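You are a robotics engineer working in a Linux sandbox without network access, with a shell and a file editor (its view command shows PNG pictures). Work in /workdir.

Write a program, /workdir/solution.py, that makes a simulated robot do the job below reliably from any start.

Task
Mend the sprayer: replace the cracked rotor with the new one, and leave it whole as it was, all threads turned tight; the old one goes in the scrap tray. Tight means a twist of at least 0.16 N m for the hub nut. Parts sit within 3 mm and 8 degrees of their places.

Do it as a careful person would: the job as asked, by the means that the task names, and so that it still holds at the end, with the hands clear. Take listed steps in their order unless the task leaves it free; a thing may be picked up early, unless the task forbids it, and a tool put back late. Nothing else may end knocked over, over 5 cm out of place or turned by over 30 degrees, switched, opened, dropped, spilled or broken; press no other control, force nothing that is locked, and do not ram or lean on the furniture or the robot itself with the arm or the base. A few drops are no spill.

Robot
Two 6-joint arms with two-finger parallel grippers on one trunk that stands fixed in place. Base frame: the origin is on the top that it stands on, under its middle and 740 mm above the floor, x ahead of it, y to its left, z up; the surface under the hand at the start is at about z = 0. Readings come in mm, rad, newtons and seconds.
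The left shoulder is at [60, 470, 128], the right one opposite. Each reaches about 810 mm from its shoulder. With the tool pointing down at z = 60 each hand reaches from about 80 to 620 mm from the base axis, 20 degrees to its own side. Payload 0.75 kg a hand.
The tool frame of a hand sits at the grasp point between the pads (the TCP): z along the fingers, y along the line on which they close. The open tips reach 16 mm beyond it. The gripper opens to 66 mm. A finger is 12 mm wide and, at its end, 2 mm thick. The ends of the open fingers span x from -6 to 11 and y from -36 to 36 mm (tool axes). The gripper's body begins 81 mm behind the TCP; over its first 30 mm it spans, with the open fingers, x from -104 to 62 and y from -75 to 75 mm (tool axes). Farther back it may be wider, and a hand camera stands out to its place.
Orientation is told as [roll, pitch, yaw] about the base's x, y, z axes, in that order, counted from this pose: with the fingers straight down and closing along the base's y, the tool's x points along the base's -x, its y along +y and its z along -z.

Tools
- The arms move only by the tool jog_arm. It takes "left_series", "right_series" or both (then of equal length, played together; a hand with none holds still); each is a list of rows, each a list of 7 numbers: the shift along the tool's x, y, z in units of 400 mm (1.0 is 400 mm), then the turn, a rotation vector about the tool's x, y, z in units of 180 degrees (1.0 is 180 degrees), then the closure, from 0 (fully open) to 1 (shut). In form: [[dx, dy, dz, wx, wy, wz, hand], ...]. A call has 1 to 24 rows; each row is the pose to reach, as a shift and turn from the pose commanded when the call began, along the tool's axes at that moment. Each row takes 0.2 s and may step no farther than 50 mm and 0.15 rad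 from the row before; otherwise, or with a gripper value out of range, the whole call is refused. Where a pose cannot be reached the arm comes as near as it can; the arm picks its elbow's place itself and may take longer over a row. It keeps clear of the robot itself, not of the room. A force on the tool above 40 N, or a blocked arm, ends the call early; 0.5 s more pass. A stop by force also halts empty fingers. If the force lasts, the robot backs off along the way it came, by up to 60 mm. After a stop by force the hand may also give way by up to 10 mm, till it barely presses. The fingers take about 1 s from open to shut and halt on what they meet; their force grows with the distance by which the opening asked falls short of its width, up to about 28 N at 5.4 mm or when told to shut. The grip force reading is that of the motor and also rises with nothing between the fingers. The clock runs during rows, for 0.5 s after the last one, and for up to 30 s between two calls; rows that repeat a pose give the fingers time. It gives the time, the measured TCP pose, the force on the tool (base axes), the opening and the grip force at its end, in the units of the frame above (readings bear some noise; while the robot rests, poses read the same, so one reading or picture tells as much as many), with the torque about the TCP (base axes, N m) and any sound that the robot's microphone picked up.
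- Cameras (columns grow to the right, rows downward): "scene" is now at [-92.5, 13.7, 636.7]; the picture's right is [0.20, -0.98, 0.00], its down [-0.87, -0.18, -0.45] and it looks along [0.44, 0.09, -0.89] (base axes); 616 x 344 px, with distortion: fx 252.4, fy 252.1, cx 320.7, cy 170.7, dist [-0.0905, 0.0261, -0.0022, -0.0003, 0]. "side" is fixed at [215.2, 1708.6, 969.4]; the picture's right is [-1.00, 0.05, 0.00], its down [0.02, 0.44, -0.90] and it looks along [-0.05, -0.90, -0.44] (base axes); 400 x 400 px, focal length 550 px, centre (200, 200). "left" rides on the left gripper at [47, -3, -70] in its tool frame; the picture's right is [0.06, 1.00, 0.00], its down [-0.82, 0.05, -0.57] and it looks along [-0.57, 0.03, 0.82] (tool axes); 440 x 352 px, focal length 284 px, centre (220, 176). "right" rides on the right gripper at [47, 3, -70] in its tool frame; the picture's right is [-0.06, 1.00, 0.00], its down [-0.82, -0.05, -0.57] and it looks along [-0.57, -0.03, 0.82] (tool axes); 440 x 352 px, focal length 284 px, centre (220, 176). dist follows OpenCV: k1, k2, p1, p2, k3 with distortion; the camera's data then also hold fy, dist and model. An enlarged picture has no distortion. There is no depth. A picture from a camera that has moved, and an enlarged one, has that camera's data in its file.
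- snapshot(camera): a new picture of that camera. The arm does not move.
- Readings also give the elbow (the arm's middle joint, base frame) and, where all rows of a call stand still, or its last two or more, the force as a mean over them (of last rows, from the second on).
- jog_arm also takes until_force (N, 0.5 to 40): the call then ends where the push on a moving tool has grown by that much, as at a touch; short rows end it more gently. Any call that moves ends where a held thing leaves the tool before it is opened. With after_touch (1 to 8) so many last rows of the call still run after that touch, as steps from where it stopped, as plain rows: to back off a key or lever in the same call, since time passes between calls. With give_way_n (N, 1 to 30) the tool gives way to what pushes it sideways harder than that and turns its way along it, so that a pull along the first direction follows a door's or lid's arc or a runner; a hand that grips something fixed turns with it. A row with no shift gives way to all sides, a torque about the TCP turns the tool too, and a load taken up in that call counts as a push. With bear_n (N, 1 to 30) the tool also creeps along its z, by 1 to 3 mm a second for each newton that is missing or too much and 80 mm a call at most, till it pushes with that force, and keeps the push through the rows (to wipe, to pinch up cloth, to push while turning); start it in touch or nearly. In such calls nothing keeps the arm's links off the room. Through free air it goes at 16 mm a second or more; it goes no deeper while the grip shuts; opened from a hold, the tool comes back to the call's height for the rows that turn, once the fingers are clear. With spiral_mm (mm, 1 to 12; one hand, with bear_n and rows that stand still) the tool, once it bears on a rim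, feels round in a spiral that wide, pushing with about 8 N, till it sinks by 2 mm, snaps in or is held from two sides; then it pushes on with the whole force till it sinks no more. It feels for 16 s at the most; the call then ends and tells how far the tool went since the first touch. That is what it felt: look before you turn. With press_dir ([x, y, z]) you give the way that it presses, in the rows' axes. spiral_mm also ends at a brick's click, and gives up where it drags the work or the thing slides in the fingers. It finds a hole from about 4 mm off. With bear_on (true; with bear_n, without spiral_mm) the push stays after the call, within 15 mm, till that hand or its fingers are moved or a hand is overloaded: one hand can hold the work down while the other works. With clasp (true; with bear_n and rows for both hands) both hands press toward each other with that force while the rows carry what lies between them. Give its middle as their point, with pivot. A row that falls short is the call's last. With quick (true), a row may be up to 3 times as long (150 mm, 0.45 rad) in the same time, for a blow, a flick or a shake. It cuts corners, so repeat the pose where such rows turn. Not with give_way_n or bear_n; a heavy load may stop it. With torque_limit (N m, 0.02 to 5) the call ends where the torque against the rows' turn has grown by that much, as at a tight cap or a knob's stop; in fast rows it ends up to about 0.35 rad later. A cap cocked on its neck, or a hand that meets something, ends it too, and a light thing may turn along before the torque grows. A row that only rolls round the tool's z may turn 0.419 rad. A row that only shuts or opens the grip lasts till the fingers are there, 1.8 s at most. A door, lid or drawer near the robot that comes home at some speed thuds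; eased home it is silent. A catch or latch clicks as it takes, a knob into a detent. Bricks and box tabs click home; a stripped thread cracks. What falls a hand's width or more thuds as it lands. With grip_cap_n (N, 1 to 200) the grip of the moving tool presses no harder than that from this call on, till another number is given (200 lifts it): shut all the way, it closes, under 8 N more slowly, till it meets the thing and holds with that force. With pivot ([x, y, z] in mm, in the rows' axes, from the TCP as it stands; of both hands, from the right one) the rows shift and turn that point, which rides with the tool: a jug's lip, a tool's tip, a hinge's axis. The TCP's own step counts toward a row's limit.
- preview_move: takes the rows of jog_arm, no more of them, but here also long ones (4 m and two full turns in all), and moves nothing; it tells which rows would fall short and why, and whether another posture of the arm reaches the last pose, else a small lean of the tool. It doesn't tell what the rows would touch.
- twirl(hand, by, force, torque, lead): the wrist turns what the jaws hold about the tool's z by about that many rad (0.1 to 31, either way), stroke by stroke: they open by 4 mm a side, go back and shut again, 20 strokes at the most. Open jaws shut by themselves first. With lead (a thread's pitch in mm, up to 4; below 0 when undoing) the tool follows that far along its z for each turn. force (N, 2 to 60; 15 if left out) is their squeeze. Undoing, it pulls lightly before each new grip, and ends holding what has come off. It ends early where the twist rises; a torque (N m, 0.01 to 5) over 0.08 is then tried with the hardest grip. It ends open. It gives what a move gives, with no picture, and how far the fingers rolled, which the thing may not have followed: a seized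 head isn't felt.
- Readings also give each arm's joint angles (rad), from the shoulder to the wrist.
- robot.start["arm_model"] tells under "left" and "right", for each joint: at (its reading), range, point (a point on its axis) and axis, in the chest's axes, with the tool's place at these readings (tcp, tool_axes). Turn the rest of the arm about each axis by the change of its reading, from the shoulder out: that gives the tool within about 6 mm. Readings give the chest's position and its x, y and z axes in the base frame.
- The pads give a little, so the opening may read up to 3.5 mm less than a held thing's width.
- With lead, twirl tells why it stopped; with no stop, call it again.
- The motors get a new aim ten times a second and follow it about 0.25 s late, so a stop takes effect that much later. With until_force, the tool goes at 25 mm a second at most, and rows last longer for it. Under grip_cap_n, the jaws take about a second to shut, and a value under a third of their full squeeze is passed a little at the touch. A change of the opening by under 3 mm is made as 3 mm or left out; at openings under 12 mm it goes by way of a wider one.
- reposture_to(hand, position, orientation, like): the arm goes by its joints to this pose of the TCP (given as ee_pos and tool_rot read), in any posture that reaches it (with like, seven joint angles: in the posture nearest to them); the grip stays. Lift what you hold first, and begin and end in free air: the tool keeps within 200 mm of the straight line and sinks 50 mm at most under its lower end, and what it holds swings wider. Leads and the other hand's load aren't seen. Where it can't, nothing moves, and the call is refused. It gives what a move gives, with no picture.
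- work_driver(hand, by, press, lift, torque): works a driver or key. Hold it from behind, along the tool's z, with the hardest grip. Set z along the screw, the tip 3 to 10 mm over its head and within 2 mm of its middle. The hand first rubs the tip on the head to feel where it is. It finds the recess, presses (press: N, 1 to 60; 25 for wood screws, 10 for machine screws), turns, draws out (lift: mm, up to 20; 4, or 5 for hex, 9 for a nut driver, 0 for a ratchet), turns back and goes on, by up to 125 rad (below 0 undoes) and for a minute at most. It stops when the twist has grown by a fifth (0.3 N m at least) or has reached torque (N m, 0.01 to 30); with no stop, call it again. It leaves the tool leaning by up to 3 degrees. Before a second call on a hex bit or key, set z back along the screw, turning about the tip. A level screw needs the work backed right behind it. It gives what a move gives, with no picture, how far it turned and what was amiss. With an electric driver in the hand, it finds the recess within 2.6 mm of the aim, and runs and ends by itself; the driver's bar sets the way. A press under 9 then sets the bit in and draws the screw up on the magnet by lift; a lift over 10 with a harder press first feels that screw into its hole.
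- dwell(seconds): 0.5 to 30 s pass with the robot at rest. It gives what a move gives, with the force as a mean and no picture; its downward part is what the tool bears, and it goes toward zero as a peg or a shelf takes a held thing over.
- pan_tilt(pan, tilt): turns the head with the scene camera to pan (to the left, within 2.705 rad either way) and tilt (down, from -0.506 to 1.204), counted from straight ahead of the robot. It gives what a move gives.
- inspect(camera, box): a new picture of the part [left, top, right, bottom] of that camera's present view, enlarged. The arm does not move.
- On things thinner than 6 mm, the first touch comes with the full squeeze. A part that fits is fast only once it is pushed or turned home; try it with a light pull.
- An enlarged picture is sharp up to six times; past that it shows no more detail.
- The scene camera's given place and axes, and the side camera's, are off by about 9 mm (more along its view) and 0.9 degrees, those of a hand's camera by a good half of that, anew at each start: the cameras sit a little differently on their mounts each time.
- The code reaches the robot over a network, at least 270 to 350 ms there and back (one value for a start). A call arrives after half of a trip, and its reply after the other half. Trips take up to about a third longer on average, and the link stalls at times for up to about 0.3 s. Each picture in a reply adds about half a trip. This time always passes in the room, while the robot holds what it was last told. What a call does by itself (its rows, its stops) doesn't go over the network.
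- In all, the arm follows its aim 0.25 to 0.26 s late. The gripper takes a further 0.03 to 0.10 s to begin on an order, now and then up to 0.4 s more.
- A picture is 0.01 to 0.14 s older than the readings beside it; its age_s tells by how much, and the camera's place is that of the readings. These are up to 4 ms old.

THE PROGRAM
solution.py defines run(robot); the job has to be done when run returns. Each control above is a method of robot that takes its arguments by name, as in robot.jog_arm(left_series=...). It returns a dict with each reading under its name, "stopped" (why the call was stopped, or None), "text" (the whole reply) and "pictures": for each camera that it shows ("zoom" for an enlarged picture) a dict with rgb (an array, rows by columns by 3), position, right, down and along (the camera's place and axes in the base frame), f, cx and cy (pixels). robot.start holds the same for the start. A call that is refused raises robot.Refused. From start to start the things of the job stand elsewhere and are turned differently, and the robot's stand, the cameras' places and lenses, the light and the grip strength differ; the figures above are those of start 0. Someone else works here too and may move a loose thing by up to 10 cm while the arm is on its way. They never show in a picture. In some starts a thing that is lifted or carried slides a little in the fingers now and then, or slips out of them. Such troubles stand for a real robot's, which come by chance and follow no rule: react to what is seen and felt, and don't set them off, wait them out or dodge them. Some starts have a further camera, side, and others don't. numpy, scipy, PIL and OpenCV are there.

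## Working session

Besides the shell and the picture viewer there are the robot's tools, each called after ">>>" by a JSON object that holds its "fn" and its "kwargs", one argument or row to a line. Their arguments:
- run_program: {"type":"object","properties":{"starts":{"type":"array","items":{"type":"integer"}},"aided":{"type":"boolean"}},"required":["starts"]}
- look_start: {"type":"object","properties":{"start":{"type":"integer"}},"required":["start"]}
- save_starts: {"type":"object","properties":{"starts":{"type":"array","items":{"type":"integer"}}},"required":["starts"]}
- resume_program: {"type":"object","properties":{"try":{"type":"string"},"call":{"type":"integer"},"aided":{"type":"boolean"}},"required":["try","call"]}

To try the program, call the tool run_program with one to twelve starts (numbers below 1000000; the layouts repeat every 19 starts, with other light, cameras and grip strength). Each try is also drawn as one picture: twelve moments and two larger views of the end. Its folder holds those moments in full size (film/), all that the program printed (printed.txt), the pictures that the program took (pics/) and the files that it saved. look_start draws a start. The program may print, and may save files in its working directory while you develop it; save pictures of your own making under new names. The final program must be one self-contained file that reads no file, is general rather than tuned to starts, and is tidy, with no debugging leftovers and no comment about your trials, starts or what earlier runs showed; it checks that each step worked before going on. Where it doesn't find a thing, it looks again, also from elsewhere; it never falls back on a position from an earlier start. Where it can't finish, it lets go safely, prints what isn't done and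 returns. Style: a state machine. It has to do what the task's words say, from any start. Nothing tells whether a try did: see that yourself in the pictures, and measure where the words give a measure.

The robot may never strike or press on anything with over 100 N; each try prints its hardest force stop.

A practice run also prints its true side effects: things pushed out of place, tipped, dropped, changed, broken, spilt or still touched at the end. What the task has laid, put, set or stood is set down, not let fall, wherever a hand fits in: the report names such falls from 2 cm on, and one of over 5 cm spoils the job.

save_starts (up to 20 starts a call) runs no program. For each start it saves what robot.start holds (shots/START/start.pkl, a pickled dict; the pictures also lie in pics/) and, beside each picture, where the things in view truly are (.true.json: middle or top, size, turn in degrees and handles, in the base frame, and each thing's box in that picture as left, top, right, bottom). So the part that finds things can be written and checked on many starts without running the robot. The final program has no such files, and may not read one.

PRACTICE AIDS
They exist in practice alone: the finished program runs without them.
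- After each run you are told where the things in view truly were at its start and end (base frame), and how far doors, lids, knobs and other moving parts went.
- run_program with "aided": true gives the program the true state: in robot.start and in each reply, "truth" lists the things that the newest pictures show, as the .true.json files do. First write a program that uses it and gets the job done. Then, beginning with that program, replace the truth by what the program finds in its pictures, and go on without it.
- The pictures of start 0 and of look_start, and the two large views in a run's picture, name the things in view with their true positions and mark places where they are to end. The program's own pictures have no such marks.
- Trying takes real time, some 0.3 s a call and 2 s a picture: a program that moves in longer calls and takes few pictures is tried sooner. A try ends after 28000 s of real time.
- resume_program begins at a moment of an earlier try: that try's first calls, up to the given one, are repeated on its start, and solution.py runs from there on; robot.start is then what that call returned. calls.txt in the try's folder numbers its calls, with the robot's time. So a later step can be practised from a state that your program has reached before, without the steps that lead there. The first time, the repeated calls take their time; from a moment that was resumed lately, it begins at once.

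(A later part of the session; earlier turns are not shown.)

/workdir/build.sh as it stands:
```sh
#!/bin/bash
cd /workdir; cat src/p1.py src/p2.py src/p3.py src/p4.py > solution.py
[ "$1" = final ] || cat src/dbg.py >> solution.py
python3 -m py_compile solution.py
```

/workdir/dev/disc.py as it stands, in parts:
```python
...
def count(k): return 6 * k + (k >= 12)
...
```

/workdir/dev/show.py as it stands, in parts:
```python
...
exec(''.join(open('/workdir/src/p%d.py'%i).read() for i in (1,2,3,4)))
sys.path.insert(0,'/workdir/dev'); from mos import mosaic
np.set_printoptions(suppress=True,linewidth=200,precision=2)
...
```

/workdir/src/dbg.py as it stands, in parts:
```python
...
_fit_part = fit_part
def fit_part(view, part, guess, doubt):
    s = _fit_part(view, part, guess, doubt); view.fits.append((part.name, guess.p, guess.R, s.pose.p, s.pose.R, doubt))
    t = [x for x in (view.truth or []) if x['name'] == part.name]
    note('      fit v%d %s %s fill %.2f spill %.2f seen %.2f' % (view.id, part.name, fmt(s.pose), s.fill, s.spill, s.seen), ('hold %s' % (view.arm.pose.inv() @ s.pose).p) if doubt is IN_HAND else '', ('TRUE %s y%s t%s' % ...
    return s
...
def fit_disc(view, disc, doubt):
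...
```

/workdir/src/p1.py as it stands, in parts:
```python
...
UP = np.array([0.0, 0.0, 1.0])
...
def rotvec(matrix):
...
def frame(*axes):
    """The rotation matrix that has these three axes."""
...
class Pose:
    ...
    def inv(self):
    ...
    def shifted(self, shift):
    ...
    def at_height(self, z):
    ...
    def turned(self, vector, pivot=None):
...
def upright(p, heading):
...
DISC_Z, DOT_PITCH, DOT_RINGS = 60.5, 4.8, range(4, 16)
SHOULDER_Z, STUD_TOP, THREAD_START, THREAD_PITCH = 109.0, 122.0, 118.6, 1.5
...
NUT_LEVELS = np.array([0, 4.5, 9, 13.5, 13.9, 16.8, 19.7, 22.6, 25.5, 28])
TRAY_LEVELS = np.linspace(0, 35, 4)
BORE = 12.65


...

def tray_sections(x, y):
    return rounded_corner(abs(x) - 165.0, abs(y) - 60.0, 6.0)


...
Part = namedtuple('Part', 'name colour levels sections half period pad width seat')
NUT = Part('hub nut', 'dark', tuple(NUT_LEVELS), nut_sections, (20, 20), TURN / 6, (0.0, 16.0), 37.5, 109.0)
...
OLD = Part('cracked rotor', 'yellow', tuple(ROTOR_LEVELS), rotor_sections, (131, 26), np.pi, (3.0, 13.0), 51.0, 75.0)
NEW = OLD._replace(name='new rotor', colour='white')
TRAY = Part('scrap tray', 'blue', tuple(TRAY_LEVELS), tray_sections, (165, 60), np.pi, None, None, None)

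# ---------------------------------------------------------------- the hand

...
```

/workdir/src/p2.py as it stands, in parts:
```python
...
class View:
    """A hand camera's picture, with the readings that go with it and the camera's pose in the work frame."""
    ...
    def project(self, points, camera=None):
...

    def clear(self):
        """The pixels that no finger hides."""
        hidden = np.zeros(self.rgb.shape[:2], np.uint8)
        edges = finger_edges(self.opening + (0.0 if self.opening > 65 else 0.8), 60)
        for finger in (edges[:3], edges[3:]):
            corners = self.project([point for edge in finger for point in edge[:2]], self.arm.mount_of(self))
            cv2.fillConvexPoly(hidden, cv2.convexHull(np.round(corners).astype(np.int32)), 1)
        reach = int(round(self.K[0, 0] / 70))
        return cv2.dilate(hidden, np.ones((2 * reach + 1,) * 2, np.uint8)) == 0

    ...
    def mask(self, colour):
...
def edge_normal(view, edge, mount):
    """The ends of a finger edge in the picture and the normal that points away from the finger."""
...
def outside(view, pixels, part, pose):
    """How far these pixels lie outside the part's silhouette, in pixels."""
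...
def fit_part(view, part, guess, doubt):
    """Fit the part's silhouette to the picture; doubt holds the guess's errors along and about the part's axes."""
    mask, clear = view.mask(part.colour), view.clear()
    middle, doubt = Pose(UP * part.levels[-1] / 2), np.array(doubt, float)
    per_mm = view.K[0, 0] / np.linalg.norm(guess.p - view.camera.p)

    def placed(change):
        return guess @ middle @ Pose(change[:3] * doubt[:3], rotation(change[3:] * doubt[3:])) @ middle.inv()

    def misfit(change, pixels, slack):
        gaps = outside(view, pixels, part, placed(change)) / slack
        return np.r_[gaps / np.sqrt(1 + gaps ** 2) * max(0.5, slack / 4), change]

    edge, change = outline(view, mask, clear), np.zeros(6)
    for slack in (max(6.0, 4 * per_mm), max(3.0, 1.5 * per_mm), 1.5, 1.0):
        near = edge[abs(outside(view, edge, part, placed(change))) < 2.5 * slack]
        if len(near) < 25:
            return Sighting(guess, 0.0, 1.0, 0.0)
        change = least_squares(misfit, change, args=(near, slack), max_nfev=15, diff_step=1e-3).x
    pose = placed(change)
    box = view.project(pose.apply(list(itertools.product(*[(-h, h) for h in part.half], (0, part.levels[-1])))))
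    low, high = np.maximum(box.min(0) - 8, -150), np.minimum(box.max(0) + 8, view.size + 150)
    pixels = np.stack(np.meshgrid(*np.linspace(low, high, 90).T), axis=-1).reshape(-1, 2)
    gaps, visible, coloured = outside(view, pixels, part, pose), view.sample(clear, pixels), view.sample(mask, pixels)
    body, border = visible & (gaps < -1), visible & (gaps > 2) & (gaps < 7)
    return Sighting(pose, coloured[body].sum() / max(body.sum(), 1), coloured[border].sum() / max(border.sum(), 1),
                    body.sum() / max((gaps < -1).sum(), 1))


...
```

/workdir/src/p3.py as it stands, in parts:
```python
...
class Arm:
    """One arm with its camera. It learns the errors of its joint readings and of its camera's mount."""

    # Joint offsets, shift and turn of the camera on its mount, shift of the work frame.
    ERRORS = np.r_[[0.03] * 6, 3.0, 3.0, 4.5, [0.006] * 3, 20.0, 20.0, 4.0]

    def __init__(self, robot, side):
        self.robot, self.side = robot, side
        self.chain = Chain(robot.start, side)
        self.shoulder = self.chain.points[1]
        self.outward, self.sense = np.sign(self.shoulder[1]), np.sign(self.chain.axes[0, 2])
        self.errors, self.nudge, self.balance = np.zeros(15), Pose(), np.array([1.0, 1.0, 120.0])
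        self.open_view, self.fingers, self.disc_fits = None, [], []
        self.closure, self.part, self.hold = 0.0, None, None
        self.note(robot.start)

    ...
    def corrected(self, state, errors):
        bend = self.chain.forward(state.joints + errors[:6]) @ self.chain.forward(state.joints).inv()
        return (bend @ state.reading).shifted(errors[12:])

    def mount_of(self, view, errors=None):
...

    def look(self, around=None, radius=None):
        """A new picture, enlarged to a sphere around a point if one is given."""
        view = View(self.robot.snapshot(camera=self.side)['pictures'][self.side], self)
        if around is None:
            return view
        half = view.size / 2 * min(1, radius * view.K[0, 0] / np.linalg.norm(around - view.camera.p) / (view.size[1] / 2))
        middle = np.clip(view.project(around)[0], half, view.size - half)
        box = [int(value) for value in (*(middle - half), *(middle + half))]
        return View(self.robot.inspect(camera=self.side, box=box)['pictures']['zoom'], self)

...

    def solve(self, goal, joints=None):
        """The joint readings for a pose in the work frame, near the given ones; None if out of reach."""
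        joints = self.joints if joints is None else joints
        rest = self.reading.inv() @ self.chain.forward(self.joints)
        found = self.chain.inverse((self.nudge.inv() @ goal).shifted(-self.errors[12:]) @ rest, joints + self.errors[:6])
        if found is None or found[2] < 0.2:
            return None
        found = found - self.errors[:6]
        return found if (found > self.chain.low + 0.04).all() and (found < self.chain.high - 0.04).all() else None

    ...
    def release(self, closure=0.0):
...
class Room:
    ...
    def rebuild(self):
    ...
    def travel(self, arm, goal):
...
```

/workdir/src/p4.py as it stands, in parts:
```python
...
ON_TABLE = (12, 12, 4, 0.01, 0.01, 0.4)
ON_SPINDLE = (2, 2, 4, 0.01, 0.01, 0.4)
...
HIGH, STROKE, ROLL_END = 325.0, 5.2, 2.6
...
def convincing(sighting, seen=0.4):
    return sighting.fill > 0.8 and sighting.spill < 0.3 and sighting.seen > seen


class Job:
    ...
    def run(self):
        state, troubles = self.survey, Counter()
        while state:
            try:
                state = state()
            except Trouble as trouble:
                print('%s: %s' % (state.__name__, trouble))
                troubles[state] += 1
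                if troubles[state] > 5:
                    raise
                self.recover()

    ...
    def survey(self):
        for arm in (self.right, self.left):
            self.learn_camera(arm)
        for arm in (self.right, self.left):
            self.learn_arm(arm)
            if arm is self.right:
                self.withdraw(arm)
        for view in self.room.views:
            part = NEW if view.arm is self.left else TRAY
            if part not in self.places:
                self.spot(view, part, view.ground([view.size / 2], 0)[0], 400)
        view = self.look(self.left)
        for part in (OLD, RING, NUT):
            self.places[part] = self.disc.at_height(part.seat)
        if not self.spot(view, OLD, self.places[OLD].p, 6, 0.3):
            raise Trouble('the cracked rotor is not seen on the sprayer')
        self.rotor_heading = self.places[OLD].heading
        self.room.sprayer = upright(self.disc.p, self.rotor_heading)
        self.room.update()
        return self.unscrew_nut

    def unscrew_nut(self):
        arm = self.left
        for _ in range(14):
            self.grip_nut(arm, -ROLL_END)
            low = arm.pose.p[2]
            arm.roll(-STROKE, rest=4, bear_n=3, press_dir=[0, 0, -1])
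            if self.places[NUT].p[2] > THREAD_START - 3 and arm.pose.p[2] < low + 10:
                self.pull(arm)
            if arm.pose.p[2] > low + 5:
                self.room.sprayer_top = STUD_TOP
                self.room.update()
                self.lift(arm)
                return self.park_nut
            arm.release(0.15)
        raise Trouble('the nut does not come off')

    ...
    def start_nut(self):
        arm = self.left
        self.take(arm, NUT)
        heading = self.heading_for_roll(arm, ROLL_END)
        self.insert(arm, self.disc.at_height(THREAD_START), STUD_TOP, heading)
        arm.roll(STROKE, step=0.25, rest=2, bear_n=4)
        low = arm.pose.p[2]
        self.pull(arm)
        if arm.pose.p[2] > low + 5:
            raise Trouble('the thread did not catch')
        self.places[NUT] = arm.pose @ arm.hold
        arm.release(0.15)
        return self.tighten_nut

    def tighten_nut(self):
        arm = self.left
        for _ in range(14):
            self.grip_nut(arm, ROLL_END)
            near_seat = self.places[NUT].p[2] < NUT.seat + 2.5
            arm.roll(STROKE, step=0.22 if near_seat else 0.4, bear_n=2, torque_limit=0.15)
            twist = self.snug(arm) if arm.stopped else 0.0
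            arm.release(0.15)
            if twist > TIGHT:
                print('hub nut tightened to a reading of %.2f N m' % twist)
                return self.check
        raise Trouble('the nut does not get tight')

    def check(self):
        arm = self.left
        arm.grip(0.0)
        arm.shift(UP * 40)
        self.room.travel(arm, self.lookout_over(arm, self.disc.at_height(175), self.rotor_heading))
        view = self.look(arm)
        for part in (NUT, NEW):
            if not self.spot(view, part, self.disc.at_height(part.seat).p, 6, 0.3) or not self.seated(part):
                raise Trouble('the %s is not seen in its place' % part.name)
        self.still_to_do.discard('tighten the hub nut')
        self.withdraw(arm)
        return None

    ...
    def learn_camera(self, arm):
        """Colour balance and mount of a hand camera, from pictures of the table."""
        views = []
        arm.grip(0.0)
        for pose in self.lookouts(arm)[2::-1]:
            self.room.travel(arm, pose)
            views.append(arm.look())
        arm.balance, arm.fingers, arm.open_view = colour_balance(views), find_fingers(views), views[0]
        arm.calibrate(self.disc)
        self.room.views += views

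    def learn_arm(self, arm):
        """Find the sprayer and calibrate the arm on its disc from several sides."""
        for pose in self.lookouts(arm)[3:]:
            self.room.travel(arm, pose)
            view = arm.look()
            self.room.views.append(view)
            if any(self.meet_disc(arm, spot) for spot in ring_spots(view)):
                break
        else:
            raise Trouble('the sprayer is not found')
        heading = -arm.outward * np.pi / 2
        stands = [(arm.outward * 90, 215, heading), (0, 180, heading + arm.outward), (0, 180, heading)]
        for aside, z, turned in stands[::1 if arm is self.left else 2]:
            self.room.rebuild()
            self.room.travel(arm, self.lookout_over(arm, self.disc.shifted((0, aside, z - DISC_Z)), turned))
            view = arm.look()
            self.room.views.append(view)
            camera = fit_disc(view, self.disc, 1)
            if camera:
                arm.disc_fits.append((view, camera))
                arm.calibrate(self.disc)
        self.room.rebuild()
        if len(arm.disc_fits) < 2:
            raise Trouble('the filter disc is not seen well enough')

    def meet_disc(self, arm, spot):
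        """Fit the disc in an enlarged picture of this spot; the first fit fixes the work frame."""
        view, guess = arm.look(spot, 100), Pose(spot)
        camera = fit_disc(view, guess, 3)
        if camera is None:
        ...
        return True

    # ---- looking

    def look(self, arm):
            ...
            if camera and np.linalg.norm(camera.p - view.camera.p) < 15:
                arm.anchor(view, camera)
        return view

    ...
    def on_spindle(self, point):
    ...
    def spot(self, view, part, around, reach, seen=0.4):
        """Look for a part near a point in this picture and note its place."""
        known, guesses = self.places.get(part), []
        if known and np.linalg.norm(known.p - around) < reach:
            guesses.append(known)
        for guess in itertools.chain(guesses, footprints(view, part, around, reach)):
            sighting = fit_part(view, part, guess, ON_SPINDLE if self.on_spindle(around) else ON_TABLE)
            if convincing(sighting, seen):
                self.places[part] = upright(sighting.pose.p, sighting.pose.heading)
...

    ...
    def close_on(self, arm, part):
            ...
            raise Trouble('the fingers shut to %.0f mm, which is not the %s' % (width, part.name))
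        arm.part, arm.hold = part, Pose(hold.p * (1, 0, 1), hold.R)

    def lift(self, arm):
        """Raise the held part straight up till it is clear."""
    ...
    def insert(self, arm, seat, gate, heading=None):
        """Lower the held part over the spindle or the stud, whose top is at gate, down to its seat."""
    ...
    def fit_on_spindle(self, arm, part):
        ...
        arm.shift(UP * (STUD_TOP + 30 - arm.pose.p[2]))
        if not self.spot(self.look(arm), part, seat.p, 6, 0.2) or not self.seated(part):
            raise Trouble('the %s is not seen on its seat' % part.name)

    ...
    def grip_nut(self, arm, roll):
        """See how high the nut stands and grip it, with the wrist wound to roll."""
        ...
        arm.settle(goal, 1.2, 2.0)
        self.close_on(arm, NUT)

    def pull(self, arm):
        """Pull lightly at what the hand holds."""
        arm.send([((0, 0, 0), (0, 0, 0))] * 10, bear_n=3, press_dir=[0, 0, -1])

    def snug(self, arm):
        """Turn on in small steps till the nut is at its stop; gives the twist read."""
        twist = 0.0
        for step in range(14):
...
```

View /workdir/v/a.png

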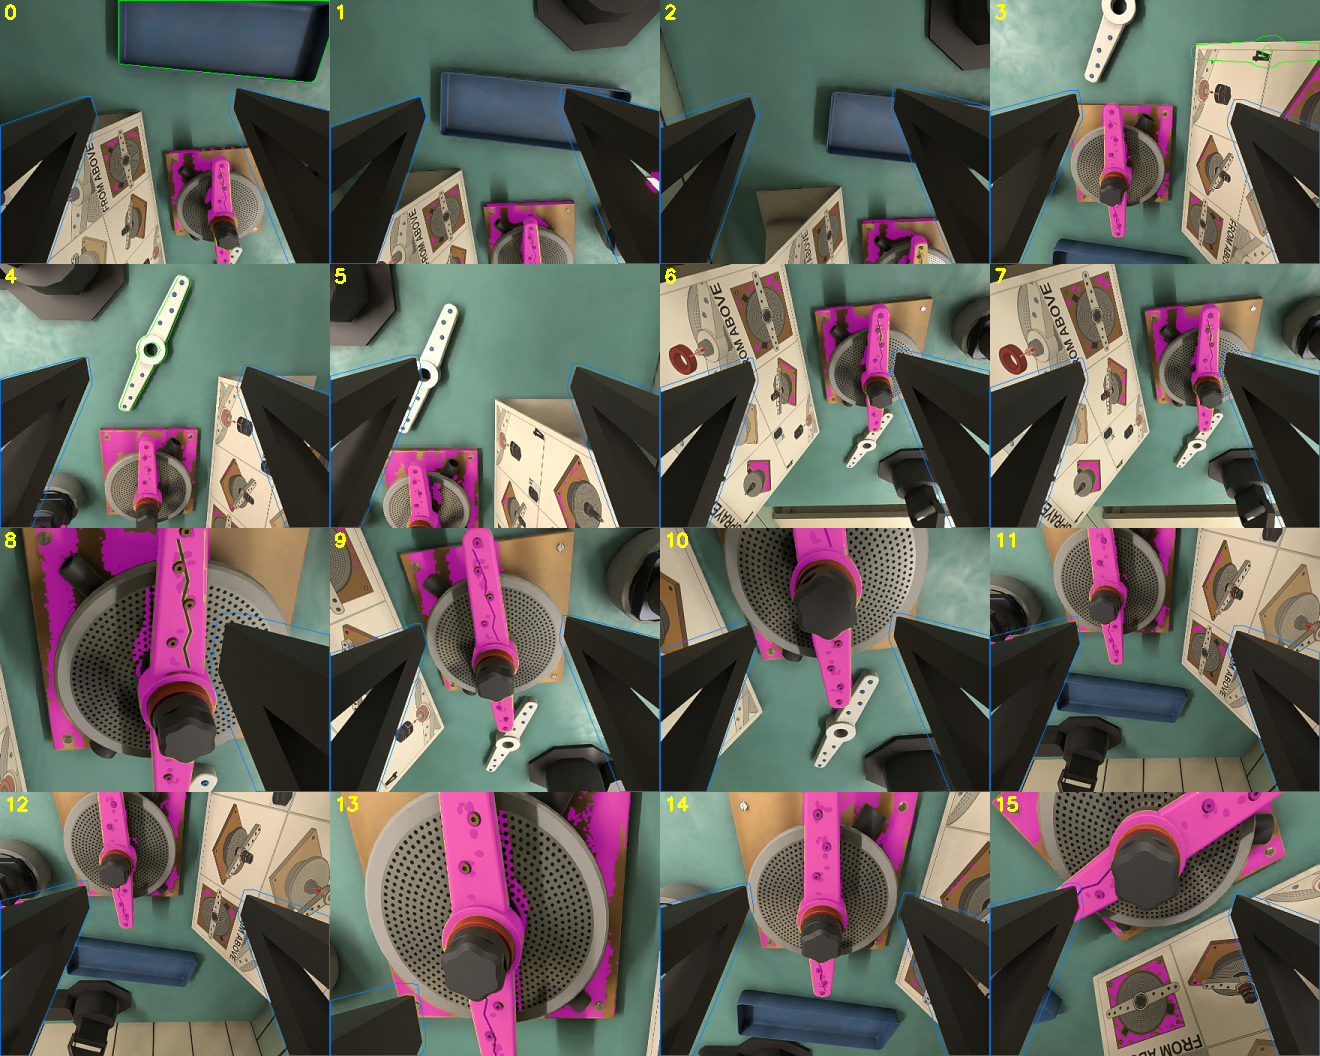

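```bash
cd /workdir; cat > dev/ed.py <<'EOF'
def edit(path, *pairs):
    s=open('/workdir/src/'+path).read()
    for a,b in zip(pairs[::2],pairs[1::2]):
        assert s.count(a)==1,(s.count(a),a)
        s=s.replace(a,b)
    open('/workdir/src/'+path,'w').write(s)
def between(path, first, last, new):
    s=open('/workdir/src/'+path).read()
    assert s.count(first)==1,(s.count(first),first)
    i=s.index(first); j=s.index(last,i+1) if last else len(s)
    open('/workdir/src/'+path,'w').write(s[:i]+new+s[j:])
EOF
python3 - <<'EOF'
import sys; sys.path.insert(0,'/workdir/dev')
from ed import *
edit('p1.py',"TRAY_LEVELS = np.linspace(0, 35, 4)\n","TRAY_LEVELS = np.linspace(0, 35, 4)\nSPINDLE_LEVELS = np.array([97, 103, 109, 113, 118, 122])\n",
"""def tray_sections(x, y):""","""def spindle_sections(x, y):
    return np.hypot(x, y) - np.where(SPINDLE_LEVELS <= SHOULDER_Z, 12.0, 4.0)


def tray_sections(x, y):""",
"(165, 60), np.pi, None, None, None)\n","(165, 60), np.pi, None, None, None)\nSPINDLE = Part('spindle', 'dark', tuple(SPINDLE_LEVELS), spindle_sections, (12, 12), 0.0, None, None, 0.0)\n")
edit('p2.py','''    def clear(self):
        """The pixels that no finger hides."""
        hidden = np.zeros(self.rgb.shape[:2], np.uint8)
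''','''    def clear(self, covers=()):
        """The pixels that are hidden neither by a finger nor by one of these (part, pose) pairs."""
        hidden = np.zeros(self.rgb.shape[:2], np.uint8)
        pixels = np.indices(hidden.shape)[::-1, ::2, ::2].reshape(2, -1).T
        for part, pose in covers:
            column, row = pixels[outside(self, pixels, part, pose) < 0].T
            hidden[row, column] = 1
''',
"def fit_part(view, part, guess, doubt):","def fit_part(view, part, guess, doubt, covers=()):",
"mask, clear = view.mask(part.colour), view.clear()","mask, clear = view.mask(part.colour), view.clear(covers)")
edit('p3.py',"""    # Joint offsets, shift and turn of the camera on its mount, shift of the work frame.
    ERRORS = np.r_[[0.03] * 6, 3.0, 3.0, 4.5, [0.006] * 3, 20.0, 20.0, 4.0]""",
"""    # Joint offsets, shift and turn of the camera on its mount, shift and turn of the disc from where it first seemed.
    ERRORS = np.r_[[0.03] * 6, 3.0, 3.0, 4.5, [0.006] * 3, 30.0, 30.0, 4.0, 0.1]""",
"np.zeros(15)","np.zeros(len(self.ERRORS))",
"self.open_view, self.fingers, self.disc_fits = None, [], []","self.open_view, self.fingers, self.first_disc, self.disc_fits = None, [], Pose(), []",
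"return (bend @ state.reading).shifted(errors[12:])","return bend @ state.reading",
"(self.nudge.inv() @ goal).shifted(-self.errors[12:]) @ rest","self.nudge.inv() @ goal @ rest")
between('p3.py',"    def look(self, around","    def solve(",'''    def look(self):
        return View(self.robot.snapshot(camera=self.side)['pictures'][self.side], self)

    def zoom(self, view, point, radius):
        """A new picture of the part of the present view that shows a sphere around a point."""
        share = radius * view.K[0, 0] / np.linalg.norm(point - view.camera.p) / (view.size[1] / 2)
        half = view.size / 2 * min(share, 1)
        middle = np.clip(view.project(point)[0], half, view.size - half)
        box = [int(value) for value in (*(middle - half), *(middle + half))]
        return View(self.robot.inspect(camera=self.side, box=box)['pictures']['zoom'], self)

    def disc(self, errors=None):
        """Where the disc lies for this arm."""
        errors = self.errors if errors is None else errors
        return self.first_disc.shifted(errors[12:15]).turned(UP * errors[15])

    def calibrate(self):
        """Find the errors that best explain the finger edges and all sights of the disc."""
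        def misfit(scaled):
            errors, gaps = scaled * self.ERRORS, [scaled]
            mount = self.mount_of(self.open_view, errors)
            for edge, pixels in self.fingers:
                first, _, normal = edge_normal(self.open_view, edge, mount)
                gaps.append(np.arcsinh((pixels - first) @ normal) / 1.2)
            for view, seen in self.disc_fits:
                error = self.disc(errors).inv() @ self.corrected(view, errors) @ self.mount_of(view, errors) @ seen
                gaps += [error.p / 0.7, rotvec(error.R) / 0.005]
            return np.concatenate(gaps)

        self.errors = least_squares(misfit, self.errors / self.ERRORS, max_nfev=20).x * self.ERRORS
        self.anchor(self.nudge)

    def anchor(self, nudge):
        """Set the step from this arm's own frame to the work frame."""
        self.nudge = nudge
        self.pose = nudge @ self.corrected(self, self.errors)

''')
edit('p4.py',"        arm.calibrate(self.disc)\n        self.room.views += views","        arm.calibrate()\n        self.room.views += views",
"self.meet_disc(arm, spot) for","self.meet_disc(arm, arm.zoom(view, spot, 100), Pose(spot), 3) for",
"""            camera = fit_disc(view, self.disc, 1)
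            if camera:
                arm.disc_fits.append((view, camera))
                arm.calibrate(self.disc)
        self.room.rebuild()
""","""            self.meet_disc(arm, view, self.disc, 1)
""",
"            self.room.rebuild()\n            self.room.travel(arm, self.lookout_over","            self.room.travel(arm, self.lookout_over",
"                arm.anchor(view, camera)\n","                arm.anchor(camera @ view.camera.inv() @ arm.nudge)\n                view.camera = camera\n",
"""            sighting = fit_part(view, part, guess, ON_SPINDLE if self.on_spindle(around) else ON_TABLE)
""","""            sighting = fit_part(view, part, guess, ON_SPINDLE if mounted else ON_TABLE, covers)
""",
"""        known, guesses = self.places.get(part), []
""","""        arm, known, mounted, guesses = view.arm, self.places.get(part), self.on_spindle(around), []
        covers = [(arm.part, arm.pose @ arm.hold)] if arm.part else []
        if mounted:
            covers += [(other, pose) for other, pose in self.places.items()
                       if self.on_spindle(pose.p) and pose.p[2] > around[2] + 5]
            covers += [] if part is NUT else [(SPINDLE, self.disc.at_height(0))]
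""",
"""        view = self.look(self.left)
        for part in (OLD""","""        view = self.room.views[-1]
        for part in (OLD""",
"""        arm.part, arm.hold = part, Pose(hold.p * (1, 0, 1), hold.R)
""","""        arm.part, arm.hold = part, Pose(hold.p * (1, 0, 1), hold.R)
        del self.places[part]
""",
"""            self.grip_nut(arm, -ROLL_END)
            low = arm.pose.p[2]
""","""            height = self.grip_nut(arm, -ROLL_END)
            low = arm.pose.p[2]
""",
"if self.places[NUT].p[2] > THREAD_START - 3 and","if height > THREAD_START - 3 and",
"""                return self.park_nut
            arm.release(0.15)""","""                return self.park_nut
            self.leave_nut(arm)""",
"""        self.places[NUT] = arm.pose @ arm.hold
        arm.release(0.15)
""","""        self.leave_nut(arm)
""",
"""            self.grip_nut(arm, ROLL_END)
            near_seat = self.places[NUT].p[2] < NUT.seat + 2.5
""","""            near_seat = self.grip_nut(arm, ROLL_END) < NUT.seat + 2.5
""",
"""            arm.release(0.15)
            if twist""","""            self.leave_nut(arm)
            if twist""",
"""        self.close_on(arm, NUT)

""","""        self.close_on(arm, NUT)
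        return place.p[2]

    def leave_nut(self, arm):
        pose = arm.pose @ arm.hold
        self.places[NUT] = upright(self.disc.at_height(pose.p[2]).p, pose.heading)
        arm.release(0.15)

""")
between('p4.py',"    def meet_disc(","    # ---- looking",'''    def meet_disc(self, arm, view, guess, doubt):
        """Fit the disc in this picture, calibrate the arm anew and lay the work frame by it."""
        camera = fit_disc(view, guess, doubt)
        if camera is None:
            return False
        if not arm.disc_fits:
            seen = view.camera @ camera.inv() @ guess
            arm.first_disc = upright(seen.at_height(DISC_Z).p, seen.heading)
        arm.disc_fits.append((view, camera.inv() @ guess))
        arm.calibrate()
        self.disc = self.room.sprayer = arm.disc().at_height(DISC_Z)
        for each in (self.left, self.right):
            if each.disc_fits:
                each.anchor(self.disc @ each.disc().inv())
        self.room.rebuild()
        return True

''')
edit('dbg.py',"def fit_part(view, part, guess, doubt):\n    s = _fit_part(view, part, guess, doubt);","def fit_part(view, part, guess, doubt, covers=()):\n    s = _fit_part(view, part, guess, doubt, covers);")
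EOF
sed -i 's/if troubles\[state\] > 5:/if troubles[state] > 1:/' src/p4.py; ./build.sh
```

```text
(no output)
```

>>> {"fn": "run_program", "kwargs": {
  "starts": [0],
  "aided": true
}}

```text
start 0: the program ran to its end; ended at 124 s after 73 calls; force stops 0; side effects: none; picture: runs/014_start0/film.png
truly, at the start (base frame, mm): new rotor middle [204.0, 319.0, 11.0], turned 64.0 degrees; thrust ring middle [198.0, 50.0, 103.0], turned -90.0 degrees; hub nut middle [198.0, 50.0, 123.0], turned -90.0 degrees; cracked rotor middle [198.0, 50.0, 86.0], turned -90.0 degrees; wash scrap tray top [185.0, -268.0, 4.0], turned -11.0 degrees; leaflet middle [430.0, 59.0, 133.0], turned -90.0 degrees; scrap tray middle [185.0, -268.0, 18.0], turned -11.0 degrees
truly, at the end (base frame, mm): new rotor middle [204.0, 319.0, 11.0], turned 64.0 degrees; thrust ring middle [198.0, 50.0, 103.0], turned -90.0 degrees; hub nut middle [198.0, 50.0, 123.0], turned -90.0 degrees; cracked rotor middle [198.0, 50.0, 86.0], turned -90.0 degrees; wash scrap tray top [185.0, -268.0, 4.0], turned -11.0 degrees; leaflet middle [430.0, 59.0, 133.0], turned -90.0 degrees; scrap tray middle [185.0, -268.0, 18.0], turned -11.0 degrees; long chime bar middle [-92.0, -90.0, 3.0], turned -95.0 degrees; short chime bar middle [-152.0, 130.0, 3.0], turned -79.0 degrees
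survey: the cracked rotor is not seen on the sprayer
survey: the cracked rotor is not seen on the sprayer
Giving up: the cracked rotor is not seen on the sprayer. Not done: fit the new rotor, fit the thrust ring, put the cracked rotor in the tray, take the sprayer apart, tighten the hub nut.
```

```bash
cd /workdir; grep -n "fit v\|^disc\|^left\|^right" runs/014_start0/trace.txt | cut -c1-190
```

```text
44:      fit v0 scrap tray [ 189.1 -269.4   -1.2] h169 t(0.0 0.0) fill 0.98 spill 0.01 seen 0.87  TRUE [185.0, -268.0, 18.0] y-11.0 t0
45:      fit v3 new rotor [354.8 141.9  -0.3] h91 t(-0.0 -0.0) fill 0.90 spill 0.38 seen 1.00  TRUE [204.0, 319.0, 11.0] y64.0 t0
46:      fit v3 new rotor [355.1 101.6   0.2] h91 t(-0.0 0.0) fill 0.86 spill 0.43 seen 1.00  TRUE [204.0, 319.0, 11.0] y64.0 t0
47:      fit v3 new rotor [449.5 259.7  -0. ] h2 t(0.0 -0.0) fill 0.89 spill 0.43 seen 0.93  TRUE [204.0, 319.0, 11.0] y64.0 t0
48:      fit v4 new rotor [209.1 321.1  -0.6] h65 t(0.0 -0.1) fill 0.97 spill 0.00 seen 1.00  TRUE [204.0, 319.0, 11.0] y64.0 t0
49:      fit v14 cracked rotor [204.   52.4  75.4] h-90 t(-0.0 0.1) fill 0.99 spill 0.00 seen 0.28  TRUE [198.0, 50.0, 86.0] y-90.0 t0
50:      fit v14 cracked rotor [204.   52.4  75.4] h90 t(0.0 -0.1) fill 0.99 spill 0.00 seen 0.28  TRUE [198.0, 50.0, 86.0] y-90.0 t0
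93:      fit v29 cracked rotor [204.   50.2  75.6] h-90 t(0.0 0.2) fill 0.98 spill 0.00 seen 0.29  TRUE [198.0, 50.0, 86.0] y-90.0 t0
94:      fit v29 cracked rotor [204.   50.2  75.6] h90 t(-0.0 -0.2) fill 0.98 spill 0.00 seen 0.29  TRUE [198.0, 50.0, 86.0] y-90.0 t0
97:disc [204.   49.8  60.5] h-90 t(0.0 0.0) cpu 21.897353674
98:left [-0.1  0.5 -0.8 -0.3 -0.6 -2.3] [-0.3 -0.1  6.8] [0.  0.2 0.1] [ 5.3 -3.4 -1.3 -0. ] [1.0, 0.98, 121.2]
99:right [ 0.7  0.5 -0.2 -1.7 -1.3  2.7] [ 2.1  2.1 -2.2] [0.  0.1 0.2] [19.4  8.1 -3.1 -0. ] [0.97, 0.97, 101.46]
```

```bash
cd /workdir; sed -i 's/\.p, 6, 0\.3)/.p, 6, 0.12)/; s/seat\.p, 6, 0\.2)/seat.p, 6, 0.12)/; s/sighting.spill < 0.3/sighting.spill < 0.22/' src/p4.py; ./build.sh
```

```text
(no output)
```

>>> {"fn": "run_program", "kwargs": {
  "starts": [0],
  "aided": true
}}

```text
start 0: the program ran to its end; ended at 543 s after 328 calls; force stops 0; side effects: none; picture: runs/015_start0/film.png
truly, at the start (base frame, mm): new rotor middle [204.0, 319.0, 11.0], turned 64.0 degrees; thrust ring middle [198.0, 50.0, 103.0], turned -90.0 degrees; hub nut middle [198.0, 50.0, 123.0], turned -90.0 degrees; cracked rotor middle [198.0, 50.0, 86.0], turned -90.0 degrees; wash scrap tray top [185.0, -268.0, 4.0], turned -11.0 degrees; leaflet middle [430.0, 59.0, 133.0], turned -90.0 degrees; scrap tray middle [185.0, -268.0, 18.0], turned -11.0 degrees
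truly, at the end (base frame, mm): new rotor middle [199.0, 49.0, 86.0], turned 90.0 degrees; thrust ring middle [198.0, 51.0, 103.0], turned -90.0 degrees; hub nut middle [198.0, 50.0, 127.0], turned -165.0 degrees; cracked rotor middle [182.0, -270.0, 15.0], turned -11.0 degrees; wash scrap tray top [185.0, -268.0, 4.0], turned -11.0 degrees; leaflet middle [430.0, 59.0, 133.0], turned -90.0 degrees; scrap tray middle [185.0, -268.0, 18.0], turned -11.0 degrees; long chime bar middle [-92.0, -90.0, 3.0], turned -95.0 degrees; short chime bar middle [-152.0, 130.0, 3.0], turned -79.0 degrees
tighten_nut: the nut is not seen on the stud
tighten_nut: the nut is not seen on the stud
Giving up: the nut is not seen on the stud. Not done: tighten the hub nut.
```

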